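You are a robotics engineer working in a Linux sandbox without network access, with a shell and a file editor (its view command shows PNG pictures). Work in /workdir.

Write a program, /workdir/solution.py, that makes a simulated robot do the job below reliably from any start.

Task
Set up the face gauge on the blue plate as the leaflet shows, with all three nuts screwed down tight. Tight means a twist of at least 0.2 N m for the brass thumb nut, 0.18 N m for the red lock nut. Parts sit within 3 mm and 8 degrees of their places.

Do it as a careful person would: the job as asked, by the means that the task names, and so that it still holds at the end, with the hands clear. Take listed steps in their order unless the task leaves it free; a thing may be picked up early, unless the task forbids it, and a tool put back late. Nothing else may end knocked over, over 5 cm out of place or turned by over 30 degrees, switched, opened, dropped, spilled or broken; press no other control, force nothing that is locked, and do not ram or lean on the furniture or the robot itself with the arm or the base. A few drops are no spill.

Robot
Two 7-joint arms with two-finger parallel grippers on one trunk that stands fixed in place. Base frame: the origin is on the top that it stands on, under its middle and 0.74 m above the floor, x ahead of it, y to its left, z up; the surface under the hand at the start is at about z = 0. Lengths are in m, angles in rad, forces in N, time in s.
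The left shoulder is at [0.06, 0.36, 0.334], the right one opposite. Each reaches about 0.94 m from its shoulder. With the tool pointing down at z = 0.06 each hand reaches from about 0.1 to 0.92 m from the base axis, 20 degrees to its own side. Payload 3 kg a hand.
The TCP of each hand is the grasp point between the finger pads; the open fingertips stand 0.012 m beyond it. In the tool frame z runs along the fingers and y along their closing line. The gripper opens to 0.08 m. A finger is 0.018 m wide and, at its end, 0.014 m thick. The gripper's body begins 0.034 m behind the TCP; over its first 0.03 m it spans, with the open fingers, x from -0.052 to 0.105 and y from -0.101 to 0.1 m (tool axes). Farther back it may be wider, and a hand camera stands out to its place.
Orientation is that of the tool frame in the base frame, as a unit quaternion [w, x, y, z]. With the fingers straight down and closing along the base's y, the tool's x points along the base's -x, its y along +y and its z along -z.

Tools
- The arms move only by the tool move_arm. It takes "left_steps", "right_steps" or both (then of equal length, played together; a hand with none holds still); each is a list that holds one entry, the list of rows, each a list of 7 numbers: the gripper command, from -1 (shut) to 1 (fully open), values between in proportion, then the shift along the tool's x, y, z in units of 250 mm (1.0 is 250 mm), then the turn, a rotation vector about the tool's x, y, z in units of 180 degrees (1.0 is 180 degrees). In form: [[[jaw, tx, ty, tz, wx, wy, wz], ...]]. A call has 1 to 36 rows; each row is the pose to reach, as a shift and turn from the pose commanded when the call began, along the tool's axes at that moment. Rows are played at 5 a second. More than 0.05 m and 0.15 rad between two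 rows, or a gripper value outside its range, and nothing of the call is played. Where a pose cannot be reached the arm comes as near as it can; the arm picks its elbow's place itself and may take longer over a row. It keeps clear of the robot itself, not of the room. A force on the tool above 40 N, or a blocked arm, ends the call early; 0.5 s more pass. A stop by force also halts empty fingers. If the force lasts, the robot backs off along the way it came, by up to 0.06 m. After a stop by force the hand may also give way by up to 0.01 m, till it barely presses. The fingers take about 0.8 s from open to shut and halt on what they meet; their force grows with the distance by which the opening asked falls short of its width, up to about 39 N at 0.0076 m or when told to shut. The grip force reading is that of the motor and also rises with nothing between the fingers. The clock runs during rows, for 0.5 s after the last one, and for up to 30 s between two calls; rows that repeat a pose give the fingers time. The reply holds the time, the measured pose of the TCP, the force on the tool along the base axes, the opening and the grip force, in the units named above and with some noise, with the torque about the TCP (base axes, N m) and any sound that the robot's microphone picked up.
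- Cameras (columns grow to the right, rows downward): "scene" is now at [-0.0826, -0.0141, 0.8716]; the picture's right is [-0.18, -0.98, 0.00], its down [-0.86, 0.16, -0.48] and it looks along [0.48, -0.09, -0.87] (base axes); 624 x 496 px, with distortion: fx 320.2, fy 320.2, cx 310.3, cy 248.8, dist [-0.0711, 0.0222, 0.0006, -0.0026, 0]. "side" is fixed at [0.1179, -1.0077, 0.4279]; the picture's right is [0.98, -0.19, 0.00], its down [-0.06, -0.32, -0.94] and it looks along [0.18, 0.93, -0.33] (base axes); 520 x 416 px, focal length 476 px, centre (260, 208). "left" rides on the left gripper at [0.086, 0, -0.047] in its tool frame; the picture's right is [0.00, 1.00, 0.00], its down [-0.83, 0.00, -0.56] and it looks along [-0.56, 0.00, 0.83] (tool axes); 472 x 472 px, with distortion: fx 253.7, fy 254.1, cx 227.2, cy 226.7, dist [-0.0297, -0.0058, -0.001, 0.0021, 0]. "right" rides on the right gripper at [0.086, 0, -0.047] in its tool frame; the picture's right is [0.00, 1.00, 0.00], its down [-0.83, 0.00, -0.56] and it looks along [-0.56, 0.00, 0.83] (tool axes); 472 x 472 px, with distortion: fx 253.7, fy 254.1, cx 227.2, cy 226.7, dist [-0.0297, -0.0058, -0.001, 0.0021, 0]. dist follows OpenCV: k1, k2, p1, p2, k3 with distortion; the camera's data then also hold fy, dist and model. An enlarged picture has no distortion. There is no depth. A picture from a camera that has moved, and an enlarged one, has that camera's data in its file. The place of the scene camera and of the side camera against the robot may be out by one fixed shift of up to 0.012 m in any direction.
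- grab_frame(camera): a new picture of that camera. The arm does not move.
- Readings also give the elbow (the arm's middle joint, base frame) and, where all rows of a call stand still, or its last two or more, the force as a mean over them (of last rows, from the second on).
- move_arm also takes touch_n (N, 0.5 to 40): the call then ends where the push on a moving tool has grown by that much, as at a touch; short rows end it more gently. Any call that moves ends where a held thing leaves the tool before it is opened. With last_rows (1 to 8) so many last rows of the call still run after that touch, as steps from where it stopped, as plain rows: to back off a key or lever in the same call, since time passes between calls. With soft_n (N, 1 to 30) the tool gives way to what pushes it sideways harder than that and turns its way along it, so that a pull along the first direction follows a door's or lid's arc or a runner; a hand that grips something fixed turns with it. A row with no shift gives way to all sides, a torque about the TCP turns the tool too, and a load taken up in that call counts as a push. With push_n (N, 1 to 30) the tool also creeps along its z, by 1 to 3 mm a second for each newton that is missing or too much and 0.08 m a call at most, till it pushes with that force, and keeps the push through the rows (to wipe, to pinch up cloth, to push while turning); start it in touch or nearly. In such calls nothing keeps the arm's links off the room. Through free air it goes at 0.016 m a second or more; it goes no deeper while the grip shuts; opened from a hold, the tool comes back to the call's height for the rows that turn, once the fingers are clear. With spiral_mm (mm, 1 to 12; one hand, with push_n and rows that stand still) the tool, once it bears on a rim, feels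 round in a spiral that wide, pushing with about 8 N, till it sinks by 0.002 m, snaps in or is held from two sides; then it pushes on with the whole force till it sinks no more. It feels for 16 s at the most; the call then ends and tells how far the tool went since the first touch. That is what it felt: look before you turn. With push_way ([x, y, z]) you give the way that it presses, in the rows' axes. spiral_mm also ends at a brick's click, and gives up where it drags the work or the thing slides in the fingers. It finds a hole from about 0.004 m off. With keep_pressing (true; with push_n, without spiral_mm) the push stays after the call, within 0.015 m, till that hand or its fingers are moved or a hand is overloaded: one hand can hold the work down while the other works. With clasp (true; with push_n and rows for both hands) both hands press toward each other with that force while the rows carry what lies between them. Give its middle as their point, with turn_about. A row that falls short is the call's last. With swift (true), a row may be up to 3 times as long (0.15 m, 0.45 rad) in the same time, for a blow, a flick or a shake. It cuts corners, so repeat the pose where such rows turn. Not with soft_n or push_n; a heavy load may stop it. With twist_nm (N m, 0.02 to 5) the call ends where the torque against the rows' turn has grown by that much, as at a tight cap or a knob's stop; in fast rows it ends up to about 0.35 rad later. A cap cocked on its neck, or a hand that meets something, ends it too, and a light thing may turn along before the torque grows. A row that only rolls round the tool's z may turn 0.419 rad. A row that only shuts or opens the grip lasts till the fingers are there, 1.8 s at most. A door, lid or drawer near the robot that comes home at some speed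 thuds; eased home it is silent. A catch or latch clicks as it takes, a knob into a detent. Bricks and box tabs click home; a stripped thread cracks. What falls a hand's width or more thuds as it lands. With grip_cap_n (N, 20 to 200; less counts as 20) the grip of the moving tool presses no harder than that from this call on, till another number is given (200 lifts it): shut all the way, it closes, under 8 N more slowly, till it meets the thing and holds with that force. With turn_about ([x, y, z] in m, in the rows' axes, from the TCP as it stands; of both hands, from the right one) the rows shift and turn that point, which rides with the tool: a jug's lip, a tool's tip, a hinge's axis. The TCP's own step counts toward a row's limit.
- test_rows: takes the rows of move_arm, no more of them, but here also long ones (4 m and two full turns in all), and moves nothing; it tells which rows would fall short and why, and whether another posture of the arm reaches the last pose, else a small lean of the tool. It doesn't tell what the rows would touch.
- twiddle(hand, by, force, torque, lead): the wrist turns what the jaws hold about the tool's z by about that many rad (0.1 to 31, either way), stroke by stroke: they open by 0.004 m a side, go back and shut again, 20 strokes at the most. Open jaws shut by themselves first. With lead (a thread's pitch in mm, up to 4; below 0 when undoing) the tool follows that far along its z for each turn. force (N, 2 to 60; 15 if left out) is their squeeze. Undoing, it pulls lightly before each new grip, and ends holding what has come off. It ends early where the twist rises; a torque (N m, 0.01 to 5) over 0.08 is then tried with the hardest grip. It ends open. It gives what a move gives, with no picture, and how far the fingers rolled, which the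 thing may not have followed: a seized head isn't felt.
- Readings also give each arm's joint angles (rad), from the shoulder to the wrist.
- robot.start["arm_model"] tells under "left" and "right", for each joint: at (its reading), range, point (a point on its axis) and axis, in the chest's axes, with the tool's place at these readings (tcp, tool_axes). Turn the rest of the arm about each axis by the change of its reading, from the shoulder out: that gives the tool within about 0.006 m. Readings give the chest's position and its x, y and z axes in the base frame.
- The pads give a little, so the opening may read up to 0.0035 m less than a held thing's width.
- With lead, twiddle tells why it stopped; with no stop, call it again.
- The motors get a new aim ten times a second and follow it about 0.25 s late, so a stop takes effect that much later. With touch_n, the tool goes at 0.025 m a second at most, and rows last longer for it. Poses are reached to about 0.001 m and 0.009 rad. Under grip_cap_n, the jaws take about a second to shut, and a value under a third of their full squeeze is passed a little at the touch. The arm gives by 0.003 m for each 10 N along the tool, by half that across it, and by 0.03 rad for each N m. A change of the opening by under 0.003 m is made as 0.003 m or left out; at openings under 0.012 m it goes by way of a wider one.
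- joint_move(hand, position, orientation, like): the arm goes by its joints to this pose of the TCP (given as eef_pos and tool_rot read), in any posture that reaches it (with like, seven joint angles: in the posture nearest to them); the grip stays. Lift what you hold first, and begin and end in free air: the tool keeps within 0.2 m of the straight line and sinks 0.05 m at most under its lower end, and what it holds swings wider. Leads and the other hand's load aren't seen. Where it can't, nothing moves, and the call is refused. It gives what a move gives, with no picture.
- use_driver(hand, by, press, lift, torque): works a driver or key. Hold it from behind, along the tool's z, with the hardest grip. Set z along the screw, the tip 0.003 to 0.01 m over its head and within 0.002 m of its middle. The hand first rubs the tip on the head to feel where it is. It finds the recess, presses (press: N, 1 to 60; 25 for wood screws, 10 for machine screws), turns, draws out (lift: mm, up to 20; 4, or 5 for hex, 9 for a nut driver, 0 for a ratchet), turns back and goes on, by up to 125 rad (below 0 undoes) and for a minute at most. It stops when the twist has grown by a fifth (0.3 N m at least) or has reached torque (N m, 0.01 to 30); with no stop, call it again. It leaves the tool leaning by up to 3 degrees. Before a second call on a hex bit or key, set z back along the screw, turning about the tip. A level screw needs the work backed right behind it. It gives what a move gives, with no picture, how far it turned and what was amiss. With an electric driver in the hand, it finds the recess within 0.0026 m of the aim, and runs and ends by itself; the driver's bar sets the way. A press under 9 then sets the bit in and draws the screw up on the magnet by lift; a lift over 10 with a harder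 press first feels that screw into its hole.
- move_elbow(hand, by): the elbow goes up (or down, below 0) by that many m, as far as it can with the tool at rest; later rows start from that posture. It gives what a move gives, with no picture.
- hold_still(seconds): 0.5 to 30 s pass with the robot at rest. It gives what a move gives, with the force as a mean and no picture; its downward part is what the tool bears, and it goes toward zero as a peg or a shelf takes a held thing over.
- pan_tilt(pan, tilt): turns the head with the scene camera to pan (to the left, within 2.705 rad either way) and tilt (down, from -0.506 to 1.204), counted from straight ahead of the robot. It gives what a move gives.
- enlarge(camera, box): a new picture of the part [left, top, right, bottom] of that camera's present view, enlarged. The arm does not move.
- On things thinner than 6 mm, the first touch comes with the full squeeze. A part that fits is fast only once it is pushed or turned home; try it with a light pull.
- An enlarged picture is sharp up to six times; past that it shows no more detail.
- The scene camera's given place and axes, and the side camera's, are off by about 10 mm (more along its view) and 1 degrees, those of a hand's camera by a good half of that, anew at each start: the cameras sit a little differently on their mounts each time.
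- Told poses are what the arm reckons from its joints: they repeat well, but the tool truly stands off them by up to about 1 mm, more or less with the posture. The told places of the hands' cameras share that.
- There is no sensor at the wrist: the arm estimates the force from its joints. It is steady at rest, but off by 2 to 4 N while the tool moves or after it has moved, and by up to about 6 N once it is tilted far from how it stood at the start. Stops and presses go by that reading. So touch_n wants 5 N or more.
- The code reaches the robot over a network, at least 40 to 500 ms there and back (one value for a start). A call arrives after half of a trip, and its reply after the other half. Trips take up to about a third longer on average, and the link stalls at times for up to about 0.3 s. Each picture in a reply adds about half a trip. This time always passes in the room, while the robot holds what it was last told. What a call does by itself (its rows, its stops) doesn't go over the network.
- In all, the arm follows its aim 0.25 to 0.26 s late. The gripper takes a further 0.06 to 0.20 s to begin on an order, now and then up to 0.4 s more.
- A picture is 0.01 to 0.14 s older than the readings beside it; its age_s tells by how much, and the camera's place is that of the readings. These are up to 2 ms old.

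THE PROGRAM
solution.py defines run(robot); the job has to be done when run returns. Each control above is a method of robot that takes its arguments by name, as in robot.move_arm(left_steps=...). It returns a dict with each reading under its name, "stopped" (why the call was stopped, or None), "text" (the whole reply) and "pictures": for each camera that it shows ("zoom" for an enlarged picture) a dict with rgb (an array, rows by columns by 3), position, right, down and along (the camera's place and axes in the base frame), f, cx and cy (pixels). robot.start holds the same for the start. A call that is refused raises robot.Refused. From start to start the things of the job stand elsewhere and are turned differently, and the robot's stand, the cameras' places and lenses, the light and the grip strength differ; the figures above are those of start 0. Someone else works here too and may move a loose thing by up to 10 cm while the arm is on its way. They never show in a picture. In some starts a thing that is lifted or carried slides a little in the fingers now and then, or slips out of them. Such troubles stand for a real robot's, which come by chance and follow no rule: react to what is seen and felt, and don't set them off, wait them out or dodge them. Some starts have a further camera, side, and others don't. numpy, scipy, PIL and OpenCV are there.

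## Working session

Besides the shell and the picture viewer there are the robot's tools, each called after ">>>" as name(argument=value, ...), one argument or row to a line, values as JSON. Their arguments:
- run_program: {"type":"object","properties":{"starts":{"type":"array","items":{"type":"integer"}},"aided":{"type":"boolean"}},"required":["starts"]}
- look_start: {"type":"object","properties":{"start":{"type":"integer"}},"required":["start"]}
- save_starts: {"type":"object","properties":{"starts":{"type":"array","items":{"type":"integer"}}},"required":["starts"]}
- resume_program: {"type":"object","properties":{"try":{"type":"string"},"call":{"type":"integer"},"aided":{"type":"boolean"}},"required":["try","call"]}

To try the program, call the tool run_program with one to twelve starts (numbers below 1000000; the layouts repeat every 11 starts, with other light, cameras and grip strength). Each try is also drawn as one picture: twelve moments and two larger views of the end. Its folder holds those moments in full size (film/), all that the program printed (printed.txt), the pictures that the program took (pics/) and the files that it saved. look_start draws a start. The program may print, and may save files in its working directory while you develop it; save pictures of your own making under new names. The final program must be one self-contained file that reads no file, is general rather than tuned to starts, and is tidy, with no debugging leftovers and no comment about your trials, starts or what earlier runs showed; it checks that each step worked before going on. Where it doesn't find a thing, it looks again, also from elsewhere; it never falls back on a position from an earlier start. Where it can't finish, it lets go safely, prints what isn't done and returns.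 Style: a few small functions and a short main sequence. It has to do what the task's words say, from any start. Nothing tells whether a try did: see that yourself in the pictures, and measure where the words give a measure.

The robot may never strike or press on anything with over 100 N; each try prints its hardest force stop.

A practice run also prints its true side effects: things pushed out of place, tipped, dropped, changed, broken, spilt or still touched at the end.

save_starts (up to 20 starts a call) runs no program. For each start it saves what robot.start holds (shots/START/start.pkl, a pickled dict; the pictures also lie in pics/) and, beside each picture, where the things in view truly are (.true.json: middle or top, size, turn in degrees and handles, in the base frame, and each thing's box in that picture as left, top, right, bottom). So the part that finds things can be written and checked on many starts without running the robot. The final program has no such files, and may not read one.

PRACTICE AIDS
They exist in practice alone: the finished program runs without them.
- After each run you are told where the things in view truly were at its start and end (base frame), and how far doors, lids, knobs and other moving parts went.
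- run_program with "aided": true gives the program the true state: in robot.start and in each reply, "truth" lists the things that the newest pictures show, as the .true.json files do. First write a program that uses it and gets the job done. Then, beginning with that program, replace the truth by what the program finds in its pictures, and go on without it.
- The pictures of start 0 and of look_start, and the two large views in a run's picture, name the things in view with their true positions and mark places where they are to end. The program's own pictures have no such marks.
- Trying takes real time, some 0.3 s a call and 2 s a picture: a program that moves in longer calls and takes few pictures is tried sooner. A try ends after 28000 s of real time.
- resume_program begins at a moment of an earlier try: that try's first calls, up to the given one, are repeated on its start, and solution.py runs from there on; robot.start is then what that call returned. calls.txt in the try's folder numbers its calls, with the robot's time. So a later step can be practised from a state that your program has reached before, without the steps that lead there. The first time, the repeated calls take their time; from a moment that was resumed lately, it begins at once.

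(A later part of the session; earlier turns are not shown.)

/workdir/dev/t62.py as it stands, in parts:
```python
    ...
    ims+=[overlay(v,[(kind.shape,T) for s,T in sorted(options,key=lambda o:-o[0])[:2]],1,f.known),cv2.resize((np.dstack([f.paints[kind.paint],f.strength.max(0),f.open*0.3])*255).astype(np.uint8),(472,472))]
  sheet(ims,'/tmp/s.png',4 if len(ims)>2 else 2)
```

View /workdir/runs/029_start3006/film.png

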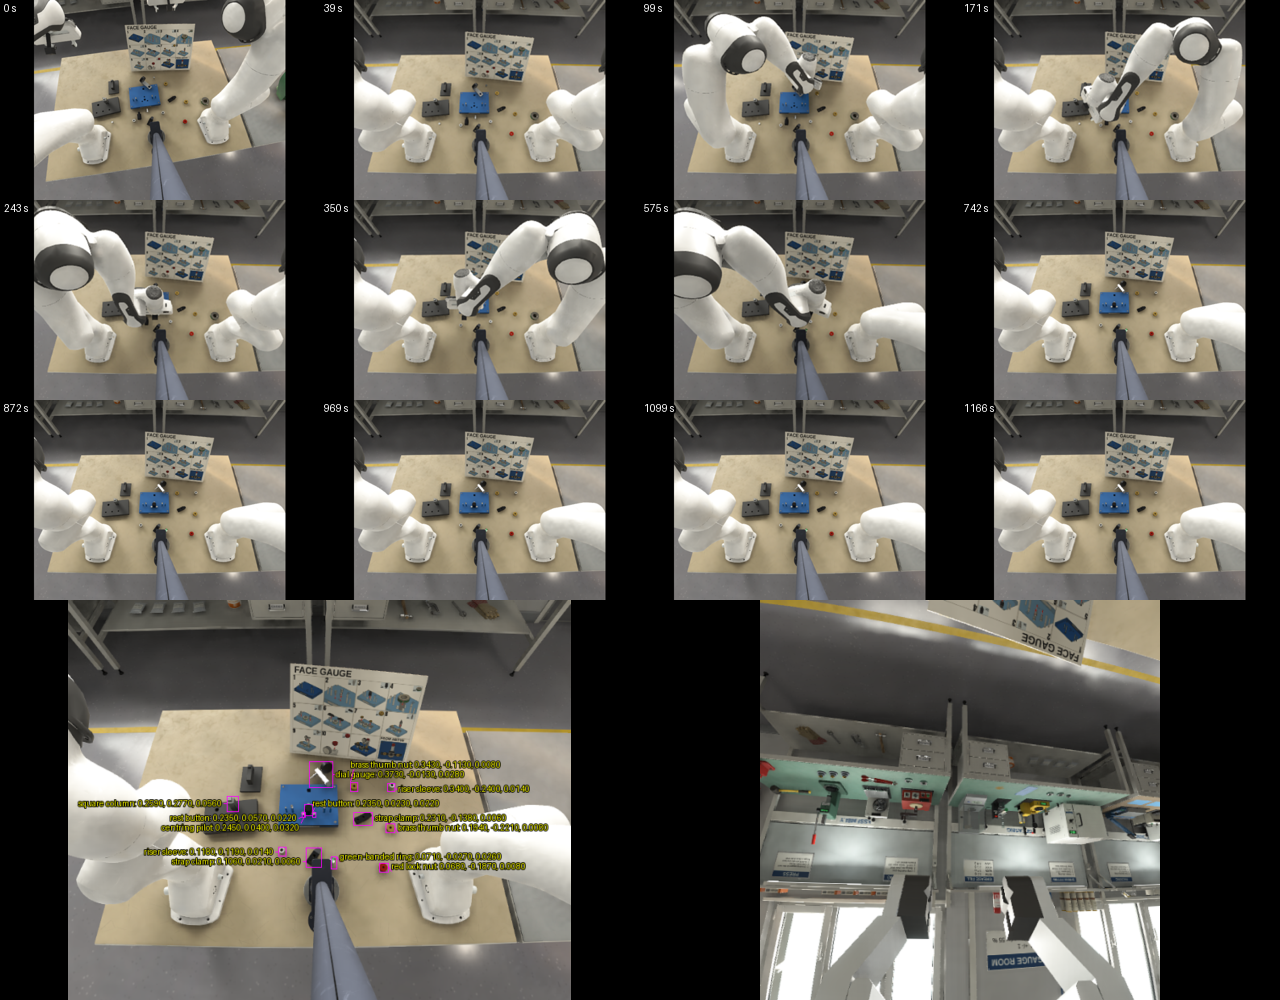

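```bash
cd /workdir && cut -c1-170 runs/029_start3006/calls.txt | sed -n 215,300p | awk '{printf "%s:%s:%s  ", $1,$2,$4}'; echo; ls runs/029_start3006/pics | grep png | sed -n 1,200p | tr '\n' ' '; cat runs/029_start3006/pics/$(ls runs/029_start3006/pics | grep json | sed -n 60p) | head -c 900
```

```text
215:433.3:joint_move  216:437.5:joint_move  217:439.1:joint_move  218:440.7:move_arm  219:441.9:hold_still  220:442.1:enlarge  221:457.2:move_arm  222:457.4:test_rows  223:461.4:move_arm  224:462.5:move_arm  225:463.6:move_arm  226:464.8:move_arm  227:467.4:move_arm  228:469.0:move_arm  229:470.3:move_arm  230:471.8:move_arm  231:476.0:joint_move  232:478.5:joint_move  233:480.1:joint_move  234:483.0:joint_move  235:484.2:hold_still  236:484.4:enlarge  237:500.1:joint_move  238:503.0:joint_move  239:503.2:grab_frame  240:503.5:enlarge  241:503.9:enlarge  242:504.3:enlarge  243:504.6:enlarge  244:504.9:enlarge  245:505.3:enlarge  246:538.3:joint_move  247:541.7:joint_move  248:543.0:hold_still  249:543.2:enlarge  250:575.1:joint_move  251:576.5:move_arm  252:577.7:hold_still  253:578.0:enlarge  254:580.2:test_rows  255:583.8:move_arm  256:584.9:move_arm  257:586.0:move_arm  258:587.1:move_arm  259:588.2:move_arm  260:590.7:move_arm  261:592.0:move_arm  262:593.4:move_arm  263:594.9:move_arm  264:596.1:hold_still  265:596.3:enlarge  266:599.2:joint_move  267:600.5:move_arm  268:602.6:move_arm  269:603.9:move_arm  270:605.2:move_arm  271:606.8:move_arm  272:637.9:move_arm  273:640.8:joint_move  274:644.6:joint_move  275:644.8:grab_frame  276:645.1:enlarge  277:645.5:enlarge  278:645.8:enlarge  279:646.2:enlarge  280:646.5:enlarge  281:646.9:enlarge  282:677.2:grab_frame  283:677.5:enlarge  284:677.9:enlarge  285:678.2:enlarge  286:678.6:enlarge  287:679.0:enlarge  288:679.3:enlarge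  289:709.6:grab_frame  290:709.9:enlarge  291:710.3:enlarge  292:710.9:enlarge  293:711.2:enlarge  294:711.5:enlarge  295:711.9:enlarge  296:742.1:grab_frame  297:742.5:enlarge  298:742.8:enlarge  299:743.2:enlarge  300:743.6:enlarge  
000_left.png 000_right.png 000_scene.png 000_side.png 007_scene.png 008_zoom.png 009_zoom.png 010_zoom.png 011_zoom.png 012_zoom.png 013_zoom.png 018_zoom.png 022_zoom.png 026_zoom.png 034_zoom.png 038_zoom.png 041_zoom.png 052_zoom.png 069_zoom.png 072_zoom.png 086_zoom.png 088_zoom.png 098_zoom.png 113_zoom.png 115_zoom.png 128_zoom.png 130_zoom.png 139_zoom.png 152_zoom.png 158_zoom.png 164_zoom.png 181_zoom.png 184_zoom.png 193_zoom.png 195_zoom.png 201_zoom.png 211_zoom.png 215_zoom.png 220_zoom.png 236_zoom.png 238_zoom.png 245_zoom.png 247_zoom.png 254_zoom.png 272_zoom.png 275_scene.png 276_zoom.png 277_zoom.png 278_zoom.png 279_zoom.png 280_zoom.png 281_zoom.png 286_zoom.png 291_zoom.png 303_zoom.png 315_scene.png 316_zoom.png 317_zoom.png 318_zoom.png 319_zoom.png 320_zoom.png 321_zoom.png 322_scene.png 323_zoom.png 324_zoom.png 325_zoom.png 326_zoom.png 327_zoom.png 328_zoom.png 329_scene.png 330_zoom.png 331_zoom.png 332_zoom.png 333_zoom.png 334_zoom.png 335_zoom.png 336_scene.png 337_zoom.png 338_zoom.png 339_zoom.png 340_zoom.png 341_zoom.png 342_zoom.png 343_scene.png 344_zoom.png 345_zoom.png 346_zoom.png 347_zoom.png 348_zoom.png 349_zoom.png 350_scene.png 351_zoom.png 352_zoom.png 353_zoom.png 354_zoom.png 355_zoom.png 356_zoom.png 357_scene.png 358_zoom.png 359_zoom.png 360_zoom.png 361_zoom.png 362_zoom.png 363_zoom.png 364_scene.png 365_zoom.png 366_zoom.png 367_zoom.png 368_zoom.png 369_zoom.png 370_zoom.png 371_scene.png 372_zoom.png 373_zoom.png 374_zoom.png 375_zoom.png 376_zoom.png 377_zoom.png 378_scene.png 379_zoom.png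 380_zoom.png 381_zoom.png 382_zoom.png 383_zoom.png 384_zoom.png 385_scene.png 386_zoom.png 387_zoom.png 388_zoom.png 389_zoom.png 390_zoom.png 391_zoom.png 392_scene.png 393_zoom.png 394_zoom.png 395_zoom.png 396_zoom.png 397_zoom.png 398_zoom.png 399_scene.png 400_zoom.png 401_zoom.png 402_zoom.png 403_zoom.png 404_zoom.png 405_zoom.png 406_scene.png 407_zoom.png 408_zoom.png 409_zoom.png 410_zoom.png 411_zoom.png 412_zoom.png 413_scene.png 414_zoom.png 415_zoom.png 416_zoom.png 417_zoom.png 418_zoom.png 419_zoom.png 420_scene.png 421_zoom.png 422_zoom.png 423_zoom.png 424_zoom.png 425_zoom.png 426_zoom.png 427_scene.png 428_zoom.png 429_zoom.png 430_zoom.png 431_zoom.png 432_zoom.png 433_zoom.png {"position": [-0.0892, 0.0001, 0.8654], "right": [0.0014, -1.0, 0.0], "down": [-0.9122, -0.0012, -0.4098], "along": [0.4098, 0.0006, -0.9122], "f": 1120.6, "cx": 303.1, "cy": -49.2, "age_s": 0.09}
```

```bash
cd /workdir && cat > dev/pics.py <<'EOF'
# python dev/pics.py RUNDIR N N ... -> /tmp/s.png (pictures by the number in their file name)
import sys,glob,cv2,numpy as np
ims=[]
for n in sys.argv[2:]:
    f=glob.glob(f'{sys.argv[1]}/pics/{int(n):03d}_*.png')[0]; im=cv2.resize(cv2.imread(f),(472,472)); cv2.putText(im,n,(5,20),0,0.7,(0,255,255),2); ims.append(im)
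while len(ims)%3 and len(ims)>3: ims.append(np.zeros_like(ims[0]))
cv2.imwrite('/tmp/s.png',np.vstack([np.hstack(ims[i:i+3]) for i in range(0,len(ims),3)]))
EOF
python dev/pics.py runs/029_start3006 254 272 286 291 303 318
```

```text
(no output)
```

View /tmp/s.png

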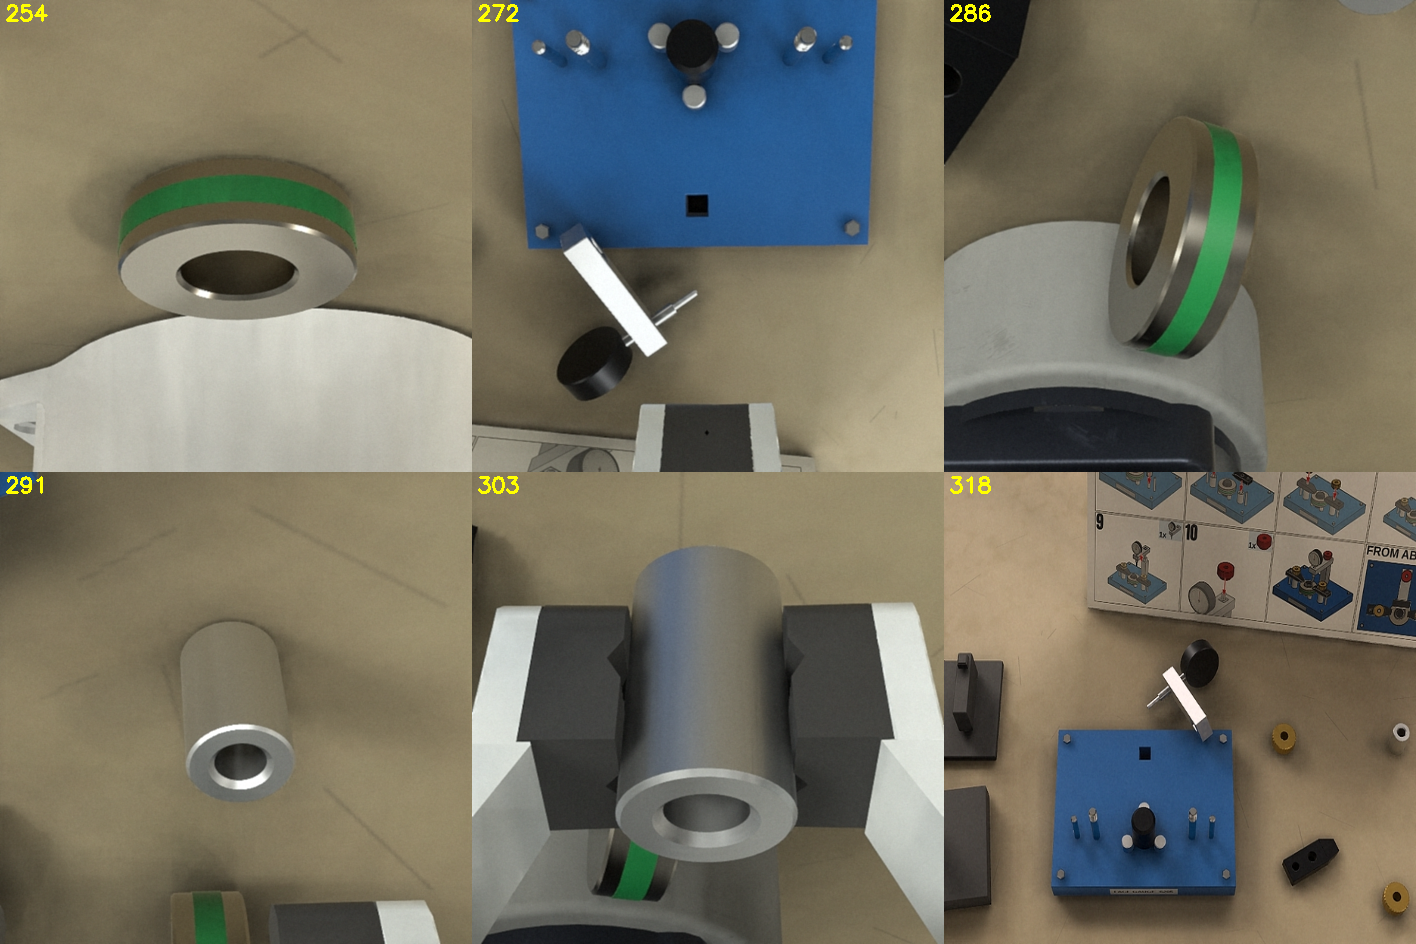

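```bash
cd /workdir && grep -v "] check \|] found " runs/028_start223/log.txt | cut -c1-200 | sed -n '/STATE pilot/,/STATE ring/p'; echo; grep -h "TROUBLE" runs/02[368]_*/log.txt | cut -d']' -f2 | sort | uniq -c | sort -rn | head -30; grep -h "hold ring" runs/02[368]_*/log.txt | cut -c1-170
```

```text
[ 794|134] STATE pilot 215
[ 813|149] direct 19.1662
[ 814|151] relay (np.float64(19.166154177270712),)
[ 814|151] hold ring [0.1798, -0.3472, 0.0076] left tcp [-18.9, 0.0, 15.9] z [0.39, 0.0, -0.92] x [-0.9, 0.0, -0.4] w 50 c 7.4 3.6545 0.008
[ 842|152] inspect 34 ring [0.68, 0.68, 0.67] [-0.9, -0.3, 0.0] [-0.0, -0.0, 1.0]
[ 850|152] in None [0.45, -0.2, -0.24, 0.05, -0.06, 0.22]
[ 852|152] closed left 48.4 of 49.5824 28.3 [1.3, -3.0, 0.1]
[ 858|153] deliver 6.0749 tcp [19.6, -0.1, 15.7] z [-0.39, 0.0, -0.92] x [0.9, 0.0, -0.4] w 50 c 0.0
[ 875|154] plate 35 0.8074 [-0.03, 0.33, -0.58, 0.18, 0.0, -0.02]
[ 881|154] in hand 36 ring 0.3747 36 [11.83, 0.03, 0.12, -0.09, 11.53, 0.04]
[ 881|155] deliver None tcp [12.6, -0.1, 18.2] z [-0.57, 0.0, -0.82] x [0.8, 0.0, -0.6] w 50 c 0.0
[ 886|155] in hand 37 ring 0.4852 36 [6.87, 0.03, 1.53, -0.07, -0.97, 0.05]
[ 907|158] plate 38 0.7737 [-0.04, 0.02, -0.33, 0.05, 0.06, -0.02]
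[ 913|159] in hand 39 ring 0.4281 36 [-0.2, -0.01, 4.76, 0.01, 1.9, -0.01]
[ 914|161] deliver 3.2504 tcp [11.1, -0.2, 27.0] z [-0.58, 0.0, -0.82] x [0.8, 0.0, -0.6] w 50 c 0.0
[ 927|161] plate 40 0.7796 [-0.06, 0.17, -0.07, 0.17, 0.02, 0.05]
[ 932|161] in hand 41 ring 0.4141 36 [3.43, 0.23, -2.26, -0.03, -0.37, 0.06]
[ 938|162] in hand 42 ring 0.459 36 [2.63, -0.32, -1.72, -0.07, -0.3, 0.04]
[ 961|164] lowered False [-0.2, -0.16, 0.07] [1.7, -2.0, 0.8]
[ 972|168] direct 1.6485
[ 972|168] hold ring [0.34, -0.24, 0.0076] left tcp [-0.0, 0.0, 14.0] z [0.0, 0.0, -1.0] x [-1.0, 0.0, -0.0] w 52 c 1.1 0.0914 0.008
[ 983|168] inspect 43 ring [0.22, 0.72, 0.26, 0.24, 0.71] [-17.1, -10.4, 0.1] [-0.0, 0.0, 1.0]
[ 986|172] direct 1.5938
[1001|172] in None [-0.34, -0.54, 0.34, -0.0, -0.03, -0.24]
[1003|172] closed left 51.1 of 52.1 28.3 [2.0, -1.1, 1.8]
[1010|174] deliver 0.3364 tcp [0.4, -0.7, 14.3] z [-0.0, 0.0, -1.0] x [0.5, 0.9, 0.0] w 52 c 0.0
[1028|174] plate 44 0.844 [-0.07, -0.54, -0.21, -0.03, -0.0, 0.02]
[1031|174] in hand 45 ring 0.8568 1 [0.35, 0.69, -0.46, 0.08, 0.01, -0.07]
[1045|174] lowered True [-0.05, -0.18, 3.12] [2.2, -0.7, -0.9]
[1060|174] spiral stopped in row 4 (left hand): it sank and bears again, or is held from two sides; the commanded pose is now the measured one [-0.98, -0.89, 3.72] [3.9, 1.6, -0.7]
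[1063|174] TROUBLE the ring did not go into its seat
[1066|175] deliver 0.2643 tcp [-0.4, -0.6, 13.9] z [-0.0, 0.0, -1.0] x [0.5, 0.9, 0.0] w 52 c 0.0
[1079|176] plate 46 0.8288 [-0.17, -0.4, -0.36, -0.02, 0.0, 0.01]
[1084|176] in hand 47 ring 0.8491 36 [-0.01, 0.02, 3.21, 0.0, 0.27, -0.04]
[1099|176] lowered False [0.4, -0.12, 0.06] [0.4, -0.6, -0.8]
[1106|176] plate 48 0.7544 [-0.4, -0.55, -0.46, 0.01, 0.0, -0.0]
[1109|177] seated 49 0.8613 [0.2, -0.11, -0.34, -0.05, 0.16, 0.1] t 653.5
[1109|177] STATE ring 311

     39  TROUBLE there is no room to lay the clamp down
     20  TROUBLE there is no way to take the ring
     18  TROUBLE there is no way to take the pilot
     11  TROUBLE the right arm found no way
      9  TROUBLE the left arm found no way
      4  TROUBLE the column is not in the fingers
      2  TROUBLE the fingers did not close on the clamp
      1  TROUBLE the sleeve is not in the fingers
      1  TROUBLE the ring is not in the fingers
      1  TROUBLE the ring did not go into its seat
      1  TROUBLE the red nut is not in the fingers
      1  TROUBLE the other hand cannot come to the part
      1  TROUBLE the hand did not get to the pilot
      1  TROUBLE the fingers did not close on the pilot
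      1  TROUBLE the fingers did not close on the button
      1  TROUBLE the column is not where it was seen
      1  TROUBLE the column has slid in the fingers
      1  TROUBLE the button is not where it was seen
      1  TROUBLE the button is not in the fingers
[ 528|116] hold ring [0.4343, -0.451, 0.0076] right tcp [-0.0, 0.0, 14.0] z [0.0, 0.0, -1.0] x [-1.0, 0.0, -0.0] w 52 c 1.1 0.1066 0.008
[ 651|126] hold ring [0.1437, 0.1546, 0.0076] right tcp [-0.0, 0.0, 14.0] z [0.0, 0.0, -1.0] x [-1.0, 0.0, -0.0] w 52 c 1.1 0.2234 0.008
[ 548| 96] hold ring [-0.0245, -0.1788, 0.0076] right tcp [-1.9, 0.0, 16.2] z [0.26, 0.0, -0.97] x [-1.0, 0.0, -0.3] w 52 c 1.4 2.5936 0.008
[ 563|111] hold ring [-0.0245, -0.1788, 0.0076] left tcp [-2.9, 0.0, 15.9] z [0.39, 0.0, -0.92] x [-0.9, 0.0, -0.4] w 52 c 1.4 2.8977 0.008
[ 611|119] hold ring [-0.024, -0.1802, 0.0076] left tcp [4.0, 0.0, 14.0] z [0.0, 0.0, -1.0] x [-1.0, 0.0, -0.0] w 52 c 2.1 2.3855 0.008
[ 684|135] hold ring [0.0439, -0.182, 0.0076] left tcp [-0.0, 0.0, 14.0] z [0.0, 0.0, -1.0] x [-1.0, 0.0, -0.0] w 52 c 1.1 1.1214 0.008
[ 674|144] hold ring [0.4462, -0.4014, 0.0076] right tcp [-0.0, 0.0, 14.0] z [0.0, 0.0, -1.0] x [-1.0, 0.0, -0.0] w 52 c 1.1 0.0595 0.008
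[ 426| 93] hold ring [0.2903, -0.2007, 0.0076] left tcp [-0.0, 0.0, 14.0] z [0.0, 0.0, -1.0] x [-1.0, 0.0, -0.0] w 52 c 1.1 0.0995 0.008
[ 338| 62] hold ring [0.4566, -0.0311, 0.0076] left tcp [-0.0, 0.0, 14.0] z [0.0, 0.0, -1.0] x [-1.0, 0.0, -0.0] w 52 c 1.1 0.0393 0.008
[ 775|116] hold ring [0.4464, -0.4013, 0.0076] right tcp [-0.0, 0.0, 14.0] z [0.0, 0.0, -1.0] x [-1.0, 0.0, -0.0] w 52 c 1.1 0.0605 0.008
[ 478| 63] hold ring [0.1331, -0.0799, 0.0076] left tcp [-0.0, 0.0, 14.0] z [0.0, 0.0, -1.0] x [-1.0, 0.0, -0.0] w 52 c 1.1 0.5591 0.008
[ 517| 91] hold ring [0.2734, -0.1257, 0.0076] left tcp [-0.0, 0.0, 14.0] z [0.0, 0.0, -1.0] x [-1.0, 0.0, -0.0] w 52 c 1.1 0.0959 0.008
[ 814|151] hold ring [0.1798, -0.3472, 0.0076] left tcp [-18.9, 0.0, 15.9] z [0.39, 0.0, -0.92] x [-0.9, 0.0, -0.4] w 50 c 7.4 3.6545 0.008
[ 972|168] hold ring [0.34, -0.24, 0.0076] left tcp [-0.0, 0.0, 14.0] z [0.0, 0.0, -1.0] x [-1.0, 0.0, -0.0] w 52 c 1.1 0.0914 0.008
[ 504| 78] hold ring [0.2196, -0.3596, 0.0076] left tcp [-1.9, 0.0, 16.2] z [0.26, 0.0, -0.97] x [-1.0, 0.0, -0.3] w 52 c 1.4 1.6748 0.008
[ 477| 78] hold ring [0.2788, -0.1653, 0.0076] left tcp [-0.0, 0.0, 14.0] z [0.0, 0.0, -1.0] x [-1.0, 0.0, -0.0] w 52 c 1.1 0.3723 0.008
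[ 708|150] hold ring [0.4323, -0.4512, 0.0076] right tcp [-0.0, 0.0, 14.0] z [0.0, 0.0, -1.0] x [-1.0, 0.0, -0.0] w 52 c 1.1 0.1138 0.008
[ 485| 76] hold ring [-0.0257, -0.1777, 0.0076] right tcp [-1.9, 0.0, 16.2] z [0.26, 0.0, -0.97] x [-1.0, 0.0, -0.3] w 52 c 1.4 2.5817 0.008
[ 505| 94] hold ring [-0.0257, -0.1777, 0.0076] left tcp [-2.9, 0.0, 15.9] z [0.39, 0.0, -0.92] x [-0.9, 0.0, -0.4] w 52 c 1.4 2.9272 0.008
```

```bash
cd /workdir && cat dev/mock.py; cat dev/t50.py; cat dev/t57.py
```

```text
# python dev/mock.py [-v] [-t TROUBLE] [-s SEED] LAYOUT...   kinematic stand-in for the robot with true-state vision
exec(open('/workdir/dev/tools.py').read()); load_src()
import argparse, traceback
ap=argparse.ArgumentParser(); ap.add_argument('-v',action='store_true'); ap.add_argument('-t',type=float,default=0); ap.add_argument('-s',type=int,default=0); ap.add_argument('-f',type=int,default=0); ap.add_argument('n',type=int,nargs='+'); A=ap.parse_args()
OFFLINE=A.v
class Body:
    def __init__(s,kind,T): s.kind,s.shape,s.pose,s.held,s.seated=kind,kind.shape,T,{},False
    def middle(s): return apply(s.pose,s.shape.middle)
class Mock:
    class Refused(Exception): pass
    def __init__(s,n,seed):
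        s.rng=np.random.default_rng(seed*100+n); s.start=pickle.load(open(f'shots/{n}/start.pkl','rb')); L=pickle.load(open(f'dev/lay_{n}.pkl','rb'))
        s.plate,s.leaflet=L['plate'],L['leaflet']; s.bodies=[Body(KINDS[k],T) for k,T,*_ in L['things']]
        if n==5:
            s.bodies=[b for b in s.bodies if b.kind.name!='pilot']+[Body(KINDS['pilot'],shift(0.089,0.002,0.0154))]
        s.arms={a:Arm(s,a) for a in ('left','right')}; s.t=0; s.calls=collections.Counter(); s.notes=[]; s.turns=0
        s.fixed=[(MAST,np.eye(4)),(PLATE,s.plate),(LEAFLET,s.leaflet)]+[(FOOT,a.foot) for a in s.arms.values()]
        for a in s.arms.values(): a.tool=a.frames(a.joints)[0,-1]
    def note(s,*a):
        s.notes.append(' '.join(map(str,a))); log('MOCK',*a)
    def reply(s,stopped=None):
        r={'stopped':stopped,'text':'every row','t':s.t}
        for n,a in s.arms.items():
            *xyz,w=Rotation.from_matrix(a.tool[:3,:3]).as_quat()
            r.update({f'{n}_eef_pos':a.tool[:3,3].copy(),f'{n}_tool_rot':[w,*xyz],f'{n}_joint angles':a.joints.copy(),f'{n}_width':a.width,f'{n}_contact_force':[0,0,0],f'{n}_grasp_force':0,f'{n}_wrist_torque':[0,0,0]})
        return r
    def solids(s,*without): return s.fixed+[(b.shape,b.pose) for b in s.bodies if not b.held and b not in without]
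    def other(s,a): return next(o for o in s.arms.values() if o is not a)
    def guard(s,a,J):
        o=s.other(a); ob=Obstacles(s.fixed,o.balls(o.joints)[0]); g=ob.arm_gaps(a,J,hands=False)[:,1:4].min(1)
        ob.clouds=[ob.clouds[1]]*2
        return np.minimum(g,[ob.box_gaps(shift(z=0)@T,hand_boxes(a.width)).min() if T[2,3]>0.03 or 1 else 1 for T in a.frames(J)[:,-1]])
    def put(s,a,j,T,ob):
        a.joints,a.tool=j,T
        g=min(ob.box_gaps(T,hand_boxes(a.width+0.002),hand=False).min(),ob.arm_gaps(a,j)[0,0])
        if g<-0.0012: s.note('HAND HIT',a.name,T[:3,3].round(3),round(g*1000,1))
        for b in s.bodies:
            if a in b.held:
                b.pose=T@b.held[a]; c=clearance(b.shape,b.pose,s.solids())
                if c<-0.002 and not s.near_seat(b): s.note('LOAD HIT',b.kind.name,b.middle().round(3),round(c*1000,1))
    def near_seat(s,b): return any(np.linalg.norm((seat.pose(s.plate,s.plate@shift(0.077))[:2,3]-b.pose[:2,3]))<0.002 for st in leaflet_steps() for seat in st if seat.kind is b.kind) or b.kind.name in('button','pilot','column') and b.pose[2,3]<0.045
    def scatter(s,b,at,spread):
        for i in range(300):
            up=b.kind.rests[s.rng.integers(len(b.kind.rests))]; p=at[:2]+s.rng.normal(size=2)*spread*(1+i/30)
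            lv=PLATE_TOP if PLATE.distance(apply(inverse(s.plate),[[*p,0.02]]))[0]<-0.008 else 0
            T=b.kind.lying(up,s.rng.uniform(0,6.3),lv); T=shift(*(p-apply(T,b.shape.middle)[:2]))@T
            if on_bench(T[:3,3]) and clearance(b.shape,shift(z=0.001)@T,s.solids(b))>0.0005: b.pose=T; return
    def trouble(s,a):
        for b in s.bodies:
            if list(b.held)==[a] and b.pose[2,3]>0.08 and s.rng.random()<0.04*A.t:
                b.held={}; a.width=0; s.scatter(b,b.middle(),0.03); s.note('slip',b.kind.name,b.middle().round(3),b.pose[2,:3].round(1))
        if not any(b.held for b in s.bodies) and s.rng.random()<0.01*A.t:
            free=[b for b in s.bodies if not b.seated and b.kind.name in PINCHES and b.pose[2,3]<0.0215 and np.linalg.norm(b.middle()-a.tool[:3,3])>0.07]
            if free:
                b=min(free,key=lambda b:np.linalg.norm(b.middle()-a.tool[:3,3])); s.scatter(b,b.middle(),0.04); s.note('moved',b.kind.name,b.middle().round(3))
    def joint_move(s,hand,position,orientation,like):
        s.calls['joint']+=1; a=s.arms[hand]; J=np.linspace(a.joints,like,int(np.abs(like-a.joints).max()/0.05)+2); g=s.guard(a,J)
        if g.min()<min(g[0],0)-0.003: s.note('refused',hand,round(g.min(),3)); raise s.Refused('no way')
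        ob=Obstacles(s.solids())
        for j in J[1:]: s.put(a,j,a.frames(j)[0,-1],ob)
        s.trouble(a); return s.reply()
    def walk(s,a,rows):
        j,T0=a.joints,a.tool
        for row in rows:
            T=T0@nudge(np.eye(4),np.r_[np.array(row[1:4])*0.25,np.array(row[4:])*math.pi]); j=a.follow(j,T)
            if j is None: return
            yield j,T
    def test_rows(s,**k):
        (n,rows),=k.items(); return {'text':'every row' if len(list(s.walk(s.arms[n[:-6]],rows[0])))==len(rows[0]) else 'no'}
    def move_arm(s,touch_n=None,push_n=None,spiral_mm=None,push_way=None,twist_nm=None,**k):
        s.calls['move']+=1; (n,rows),=k.items(); a,rows=s.arms[n[:-6]],rows[0]; want=(rows[0][0]+1)*0.04
        assert len(rows)<=36,len(rows)
        R=np.array([[0]*7]+rows); assert np.linalg.norm(np.diff(R[:,1:4],axis=0),axis=1).max()*0.25<=0.05 and np.linalg.norm(np.diff(R[:,4:],axis=0),axis=1).max()*math.pi<=0.15
        if want>0.001:
            a.width=want
            for b in s.bodies:
                if a in b.held:
                    del b.held[a]
                    if not b.held and not s.near_seat(b):
                        h=apply(b.pose,b.shape.corners)[:,2].min(); up=max(b.kind.rests,key=lambda u:max(b.pose[2,:3]@S[:3,:3]@u for S in symmetries(b.kind)))
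                        s.note('laid',b.kind.name,b.middle().round(3),round(h*1000,1)); b.pose=shift(z=-h)@b.pose
                        if max(b.pose[2,:3]@S[:3,:3]@up for S in symmetries(b.kind))<0.97: s.scatter(b,b.middle(),0.005)
        elif not any(a in b.held for b in s.bodies):
            w=a.width; a.width=0
            for b in s.bodies:
                p=apply(inverse(a.tool)@b.pose,b.shape.cloud); p=p[(np.abs(p[:,0])<0.009)&(np.abs(p[:,2]-0.0025)<0.0095)&(np.abs(p[:,1])<w/2+0.001)]
                if len(p)>2: a.width=np.ptp(p[:,1])-0.0012; b.held[a]=inverse(a.tool)@b.pose; break
        steps=list(s.walk(a,rows)); ob=Obstacles(s.solids(*[b for b in s.bodies if b.kind.name.endswith('nut') and s.near_seat(b)])); moved=steps and gap(a.tool,steps[-1][1])[0]>1e-4
        for j,T in steps if moved else (): s.put(a,j,T,ob)
        if len(steps)<len(rows): s.note('short',a.name,a.tool[:3,3].round(3))
        if moved and a.tool[2,3]>0.09: s.trouble(a)
        return s.reply()
    def twiddle(s,hand,**k):
        a=s.arms[hand]; a.width=0.039
        for b in s.bodies: b.held.pop(a,None)
        return {**s.reply('torque asked for'),'fingers rolled':15}
    def hold_still(s,**k): return s.reply()
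    def pan_tilt(s,**k): return s.reply()
class Blind:
    number=0; camera='scene'; pose=np.eye(4); told=np.eye(4)
    def __init__(s,at=None): s.at=at; s.balls=[]
    def reduced(s,f): return s
    def scale(s,p): return 1
def look(arm,points,border=0): arm.read(arm.robot.hold_still()); return Blind(np.reshape(points,(-1,3)).mean(0))
Arm.look=look
fit=lambda views,shape,T,*a,**k:T; support=lambda *a,**k:1.0
find_plate=lambda view:M.plate; find_leaflet=lambda view:M.leaflet; sight_plate=lambda v,p:(1,M.plate); solve_mounts=lambda s,p:(M.plate,{'left':np.eye(4),'right':np.eye(4)})
def bench_picture(bench):
    for arm in bench.arms: bench.park(arm)
    M.calls['head']+=1; return Blind()
def calibrate(bench,plate,real=calibrate):
    def named(arm,points,border=0): v=look(arm,points); v.camera=arm.name; return v
    Arm.look=named; real(bench,plate); Arm.look=look
def body_of(thing,within):
    return min((b for b in M.bodies if b.kind is thing.kind and not b.held and not b.seated and np.linalg.norm(b.middle()-thing.middle())<within),key=lambda b:np.linalg.norm(b.middle()-thing.middle()),default=None)
def survey(bench,view,passes):
    sees=lambda p:view.at is None or np.linalg.norm((p-view.at)[:2])<0.12
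    for t in bench.loose():
        if sees(t.middle()) and not body_of(t,0.005): bench.things.remove(t)
    for b in M.bodies:
        if sees(b.middle()) and not b.held and not b.seated and bench.missing(b.kind) and not any(body_of(t,0.005) is b for t in bench.loose()):
            bench.things.append(Thing(b.kind,shift(*M.rng.normal(size=2)*0.0007)@b.pose))
def inspect(bench,arm,thing):
    b=body_of(thing,0.015)
    if not b: raise Lost(thing,thing.middle(),f'the {thing.kind.name} is not where it was seen')
    thing.pose,thing.examined=thing.kind.nearest(b.pose,thing.pose),True
def measure_load(arm,slid=0):
    arm.read(M.hold_still()); b=next(b for b in M.bodies if M.arms[arm.name] in b.held); arm.load.in_hand=b.kind.nearest(b.held[M.arms[arm.name]],arm.load.in_hand)
sight_seat=lambda bench,arm,seat:seat_pose(bench,seat)
def height_in_seat(bench,arm,thing,seat):
    P=seat_pose(bench,seat); b=next((b for b in M.bodies if b.kind is thing.kind and not b.held and gap(b.kind.nearest(b.pose,P),P)[0]<0.003),None)
    if b: b.seated=True; thing.pose=b.pose=P; return 0.0
for n in A.n:
    M=Mock(n,A.s); t0=time.process_time(); bench=Bench(M); seats=[seat for step in leaflet_steps() for seat in step]; events=[]; times=[]
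    out=print
    def print(*a): events.append(str(a[0])) if len(a)==1 else None; A.v and out(*a)
    real_over=hand_over
    def hand_over(*a): events.append('hand-over '+a[1].load.kind.name); real_over(*a)
    try:
        get_bearings(bench); times.append(round(time.process_time()-t0))
        for i,seat in enumerate(seats):
            if i<A.f:
                t=bench.loose(seat.kind)[0]; b=body_of(t,0.01); t.pose=b.pose=seat_pose(bench,seat); t.seated=b.seated=True; seat.thing=t; continue
            t1=time.process_time(); install(bench,seat); times.append(round(time.process_time()-t1))
        result='OK'
    except Exception: result='FAILED '+traceback.format_exc()[-700:]
    clear_away(bench); print=out; hand_over=real_over
    squash=lambda L:[f'{k}*{len(g)}' if len(g)>1 else g[0] for k,g in ((k,list(g)) for k,g in itertools.groupby(L,key=lambda x:x[:14]))]
    hits=[g[0]+f' *{len(g)}' for g in (list(g) for k,g in itertools.groupby(M.notes,key=lambda x:x[:14]))]
    print(f'L{n} s{A.s}',result,round(time.process_time()-t0),'s',times,dict(M.calls),'\n   ',squash(events),'\n   ',hits[:25],flush=True)
# python dev/t50.py LAYOUT KIND [index]: best margins for taking a thing
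exec(open('/workdir/dev/tools.py').read()); load_src(); OFFLINE=False
class R: pass
def make(n):
    r=R(); r.start=pickle.load(open(f'shots/{n}/start.pkl','rb')); L=pickle.load(open(f'dev/lay_{n}.pkl','rb')); b=Bench(r)
    for a in b.arms: a.joints=PARKED
    del b.fixtures[UNSEEN_PARTS],b.fixtures[UNSEEN_LEAFLET]; b.plate=L['plate']; b.fixtures[PLATE]=b.fixtures[LABEL]=[b.plate]; b.fixtures[LEAFLET]=[L['leaflet']]
    b.things=[Thing(KINDS[k],T) for k,T,*_ in L['things']]; return b
if __name__=='__main__':
    b=make(int(sys.argv[1])); kind=KINDS[sys.argv[2]]; th=b.loose(kind)[int(sys.argv[3]) if len(sys.argv)>3 else 0]; print(th.middle())
    st=own_station(b,th); rows=[]
    for g in grips(kind):
        for i,t in enumerate(st.tilts(g)):
            if not np.isfinite(t): continue
            T=st.poses[i]@g.tool
            for a in b.arms:
                ob=st.obstacles[a]; hg=ob.box_gaps(T,hand_boxes(g.width+0.008))[2:].min(); J=a.postures(T)
                if len(J) and hg>-0.02:
                    ag=ob.arm_gaps(a,J); k=ag.min(1).argmax(); rows.append((min(hg,ag[k].min()),a.name,round(math.acos(-T[2,2])/DEG),T[:3,2].round(1),T[:3,0].round(1),round(hg*1000),(ag[k]*1000).round(),J[k].round(2),st.squeeze(T,g.width)[0],st.reach(a,T) is not None))
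    for name in ('left','right'):
        for lo,hi in ((0,5),(5,20),(20,35),(35,90)):
            for r in sorted((r for r in rows if r[1]==name and lo<=r[2]<hi),key=lambda r:-r[0])[:1]: print(round(r[0]*1000),*r[1:])
# python dev/t57.py LAYOUT:KIND:INDEX ...: plan the pick of one thing with everything before its step seated, and route to it
exec(open('/workdir/dev/t50.py').read().split("if __name__")[0])
for job in sys.argv[1:]:
    n,name,i=job.split(':'); name=name.replace('_',' '); b=make(int(n))
    if n=='5': b.things=[t for t in b.things if t.kind.name!='pilot']+[Thing(KINDS['pilot'],shift(0.089,0.002,0.0154))]
    for a in b.arms: a.joints=PARKED.copy(); a.tool=a.frames(a.joints)[0,-1]
    seats=[s for st in leaflet_steps() for s in st]
    for seat in seats:
        if seat.kind.name==name: break
        seat.fill(b.loose(seat.kind)[0],seat_pose(b,seat))
    for k,th in enumerate(b.loose(KINDS[name])):
        if i!='*' and k!=int(i): continue
        t0=time.time(); h=plan_pick(b,th,seat) or print("  shift") or plan_shift(b,th); t1=time.time()
        if not h: print(job,th.middle().round(3),'NONE',round(t1-t0)); continue
        o=b.other(h.arm); o.joints=o.aside(h.station.spot); h.arm.jaws=h.arm.width=0.04
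        r=route(h.arm,b.obstacles(h.arm),h.joints,[]); o.joints=PARKED.copy()
        print(job,th.middle().round(3),h.arm.name,describe(h.grip),'cost',round(h.cost,1),'slant',h.station.rise[-1].round(3),h.joints.round(2),'route',r and len(r),'s',round(t1-t0),round(time.time()-t1),flush=True)
```

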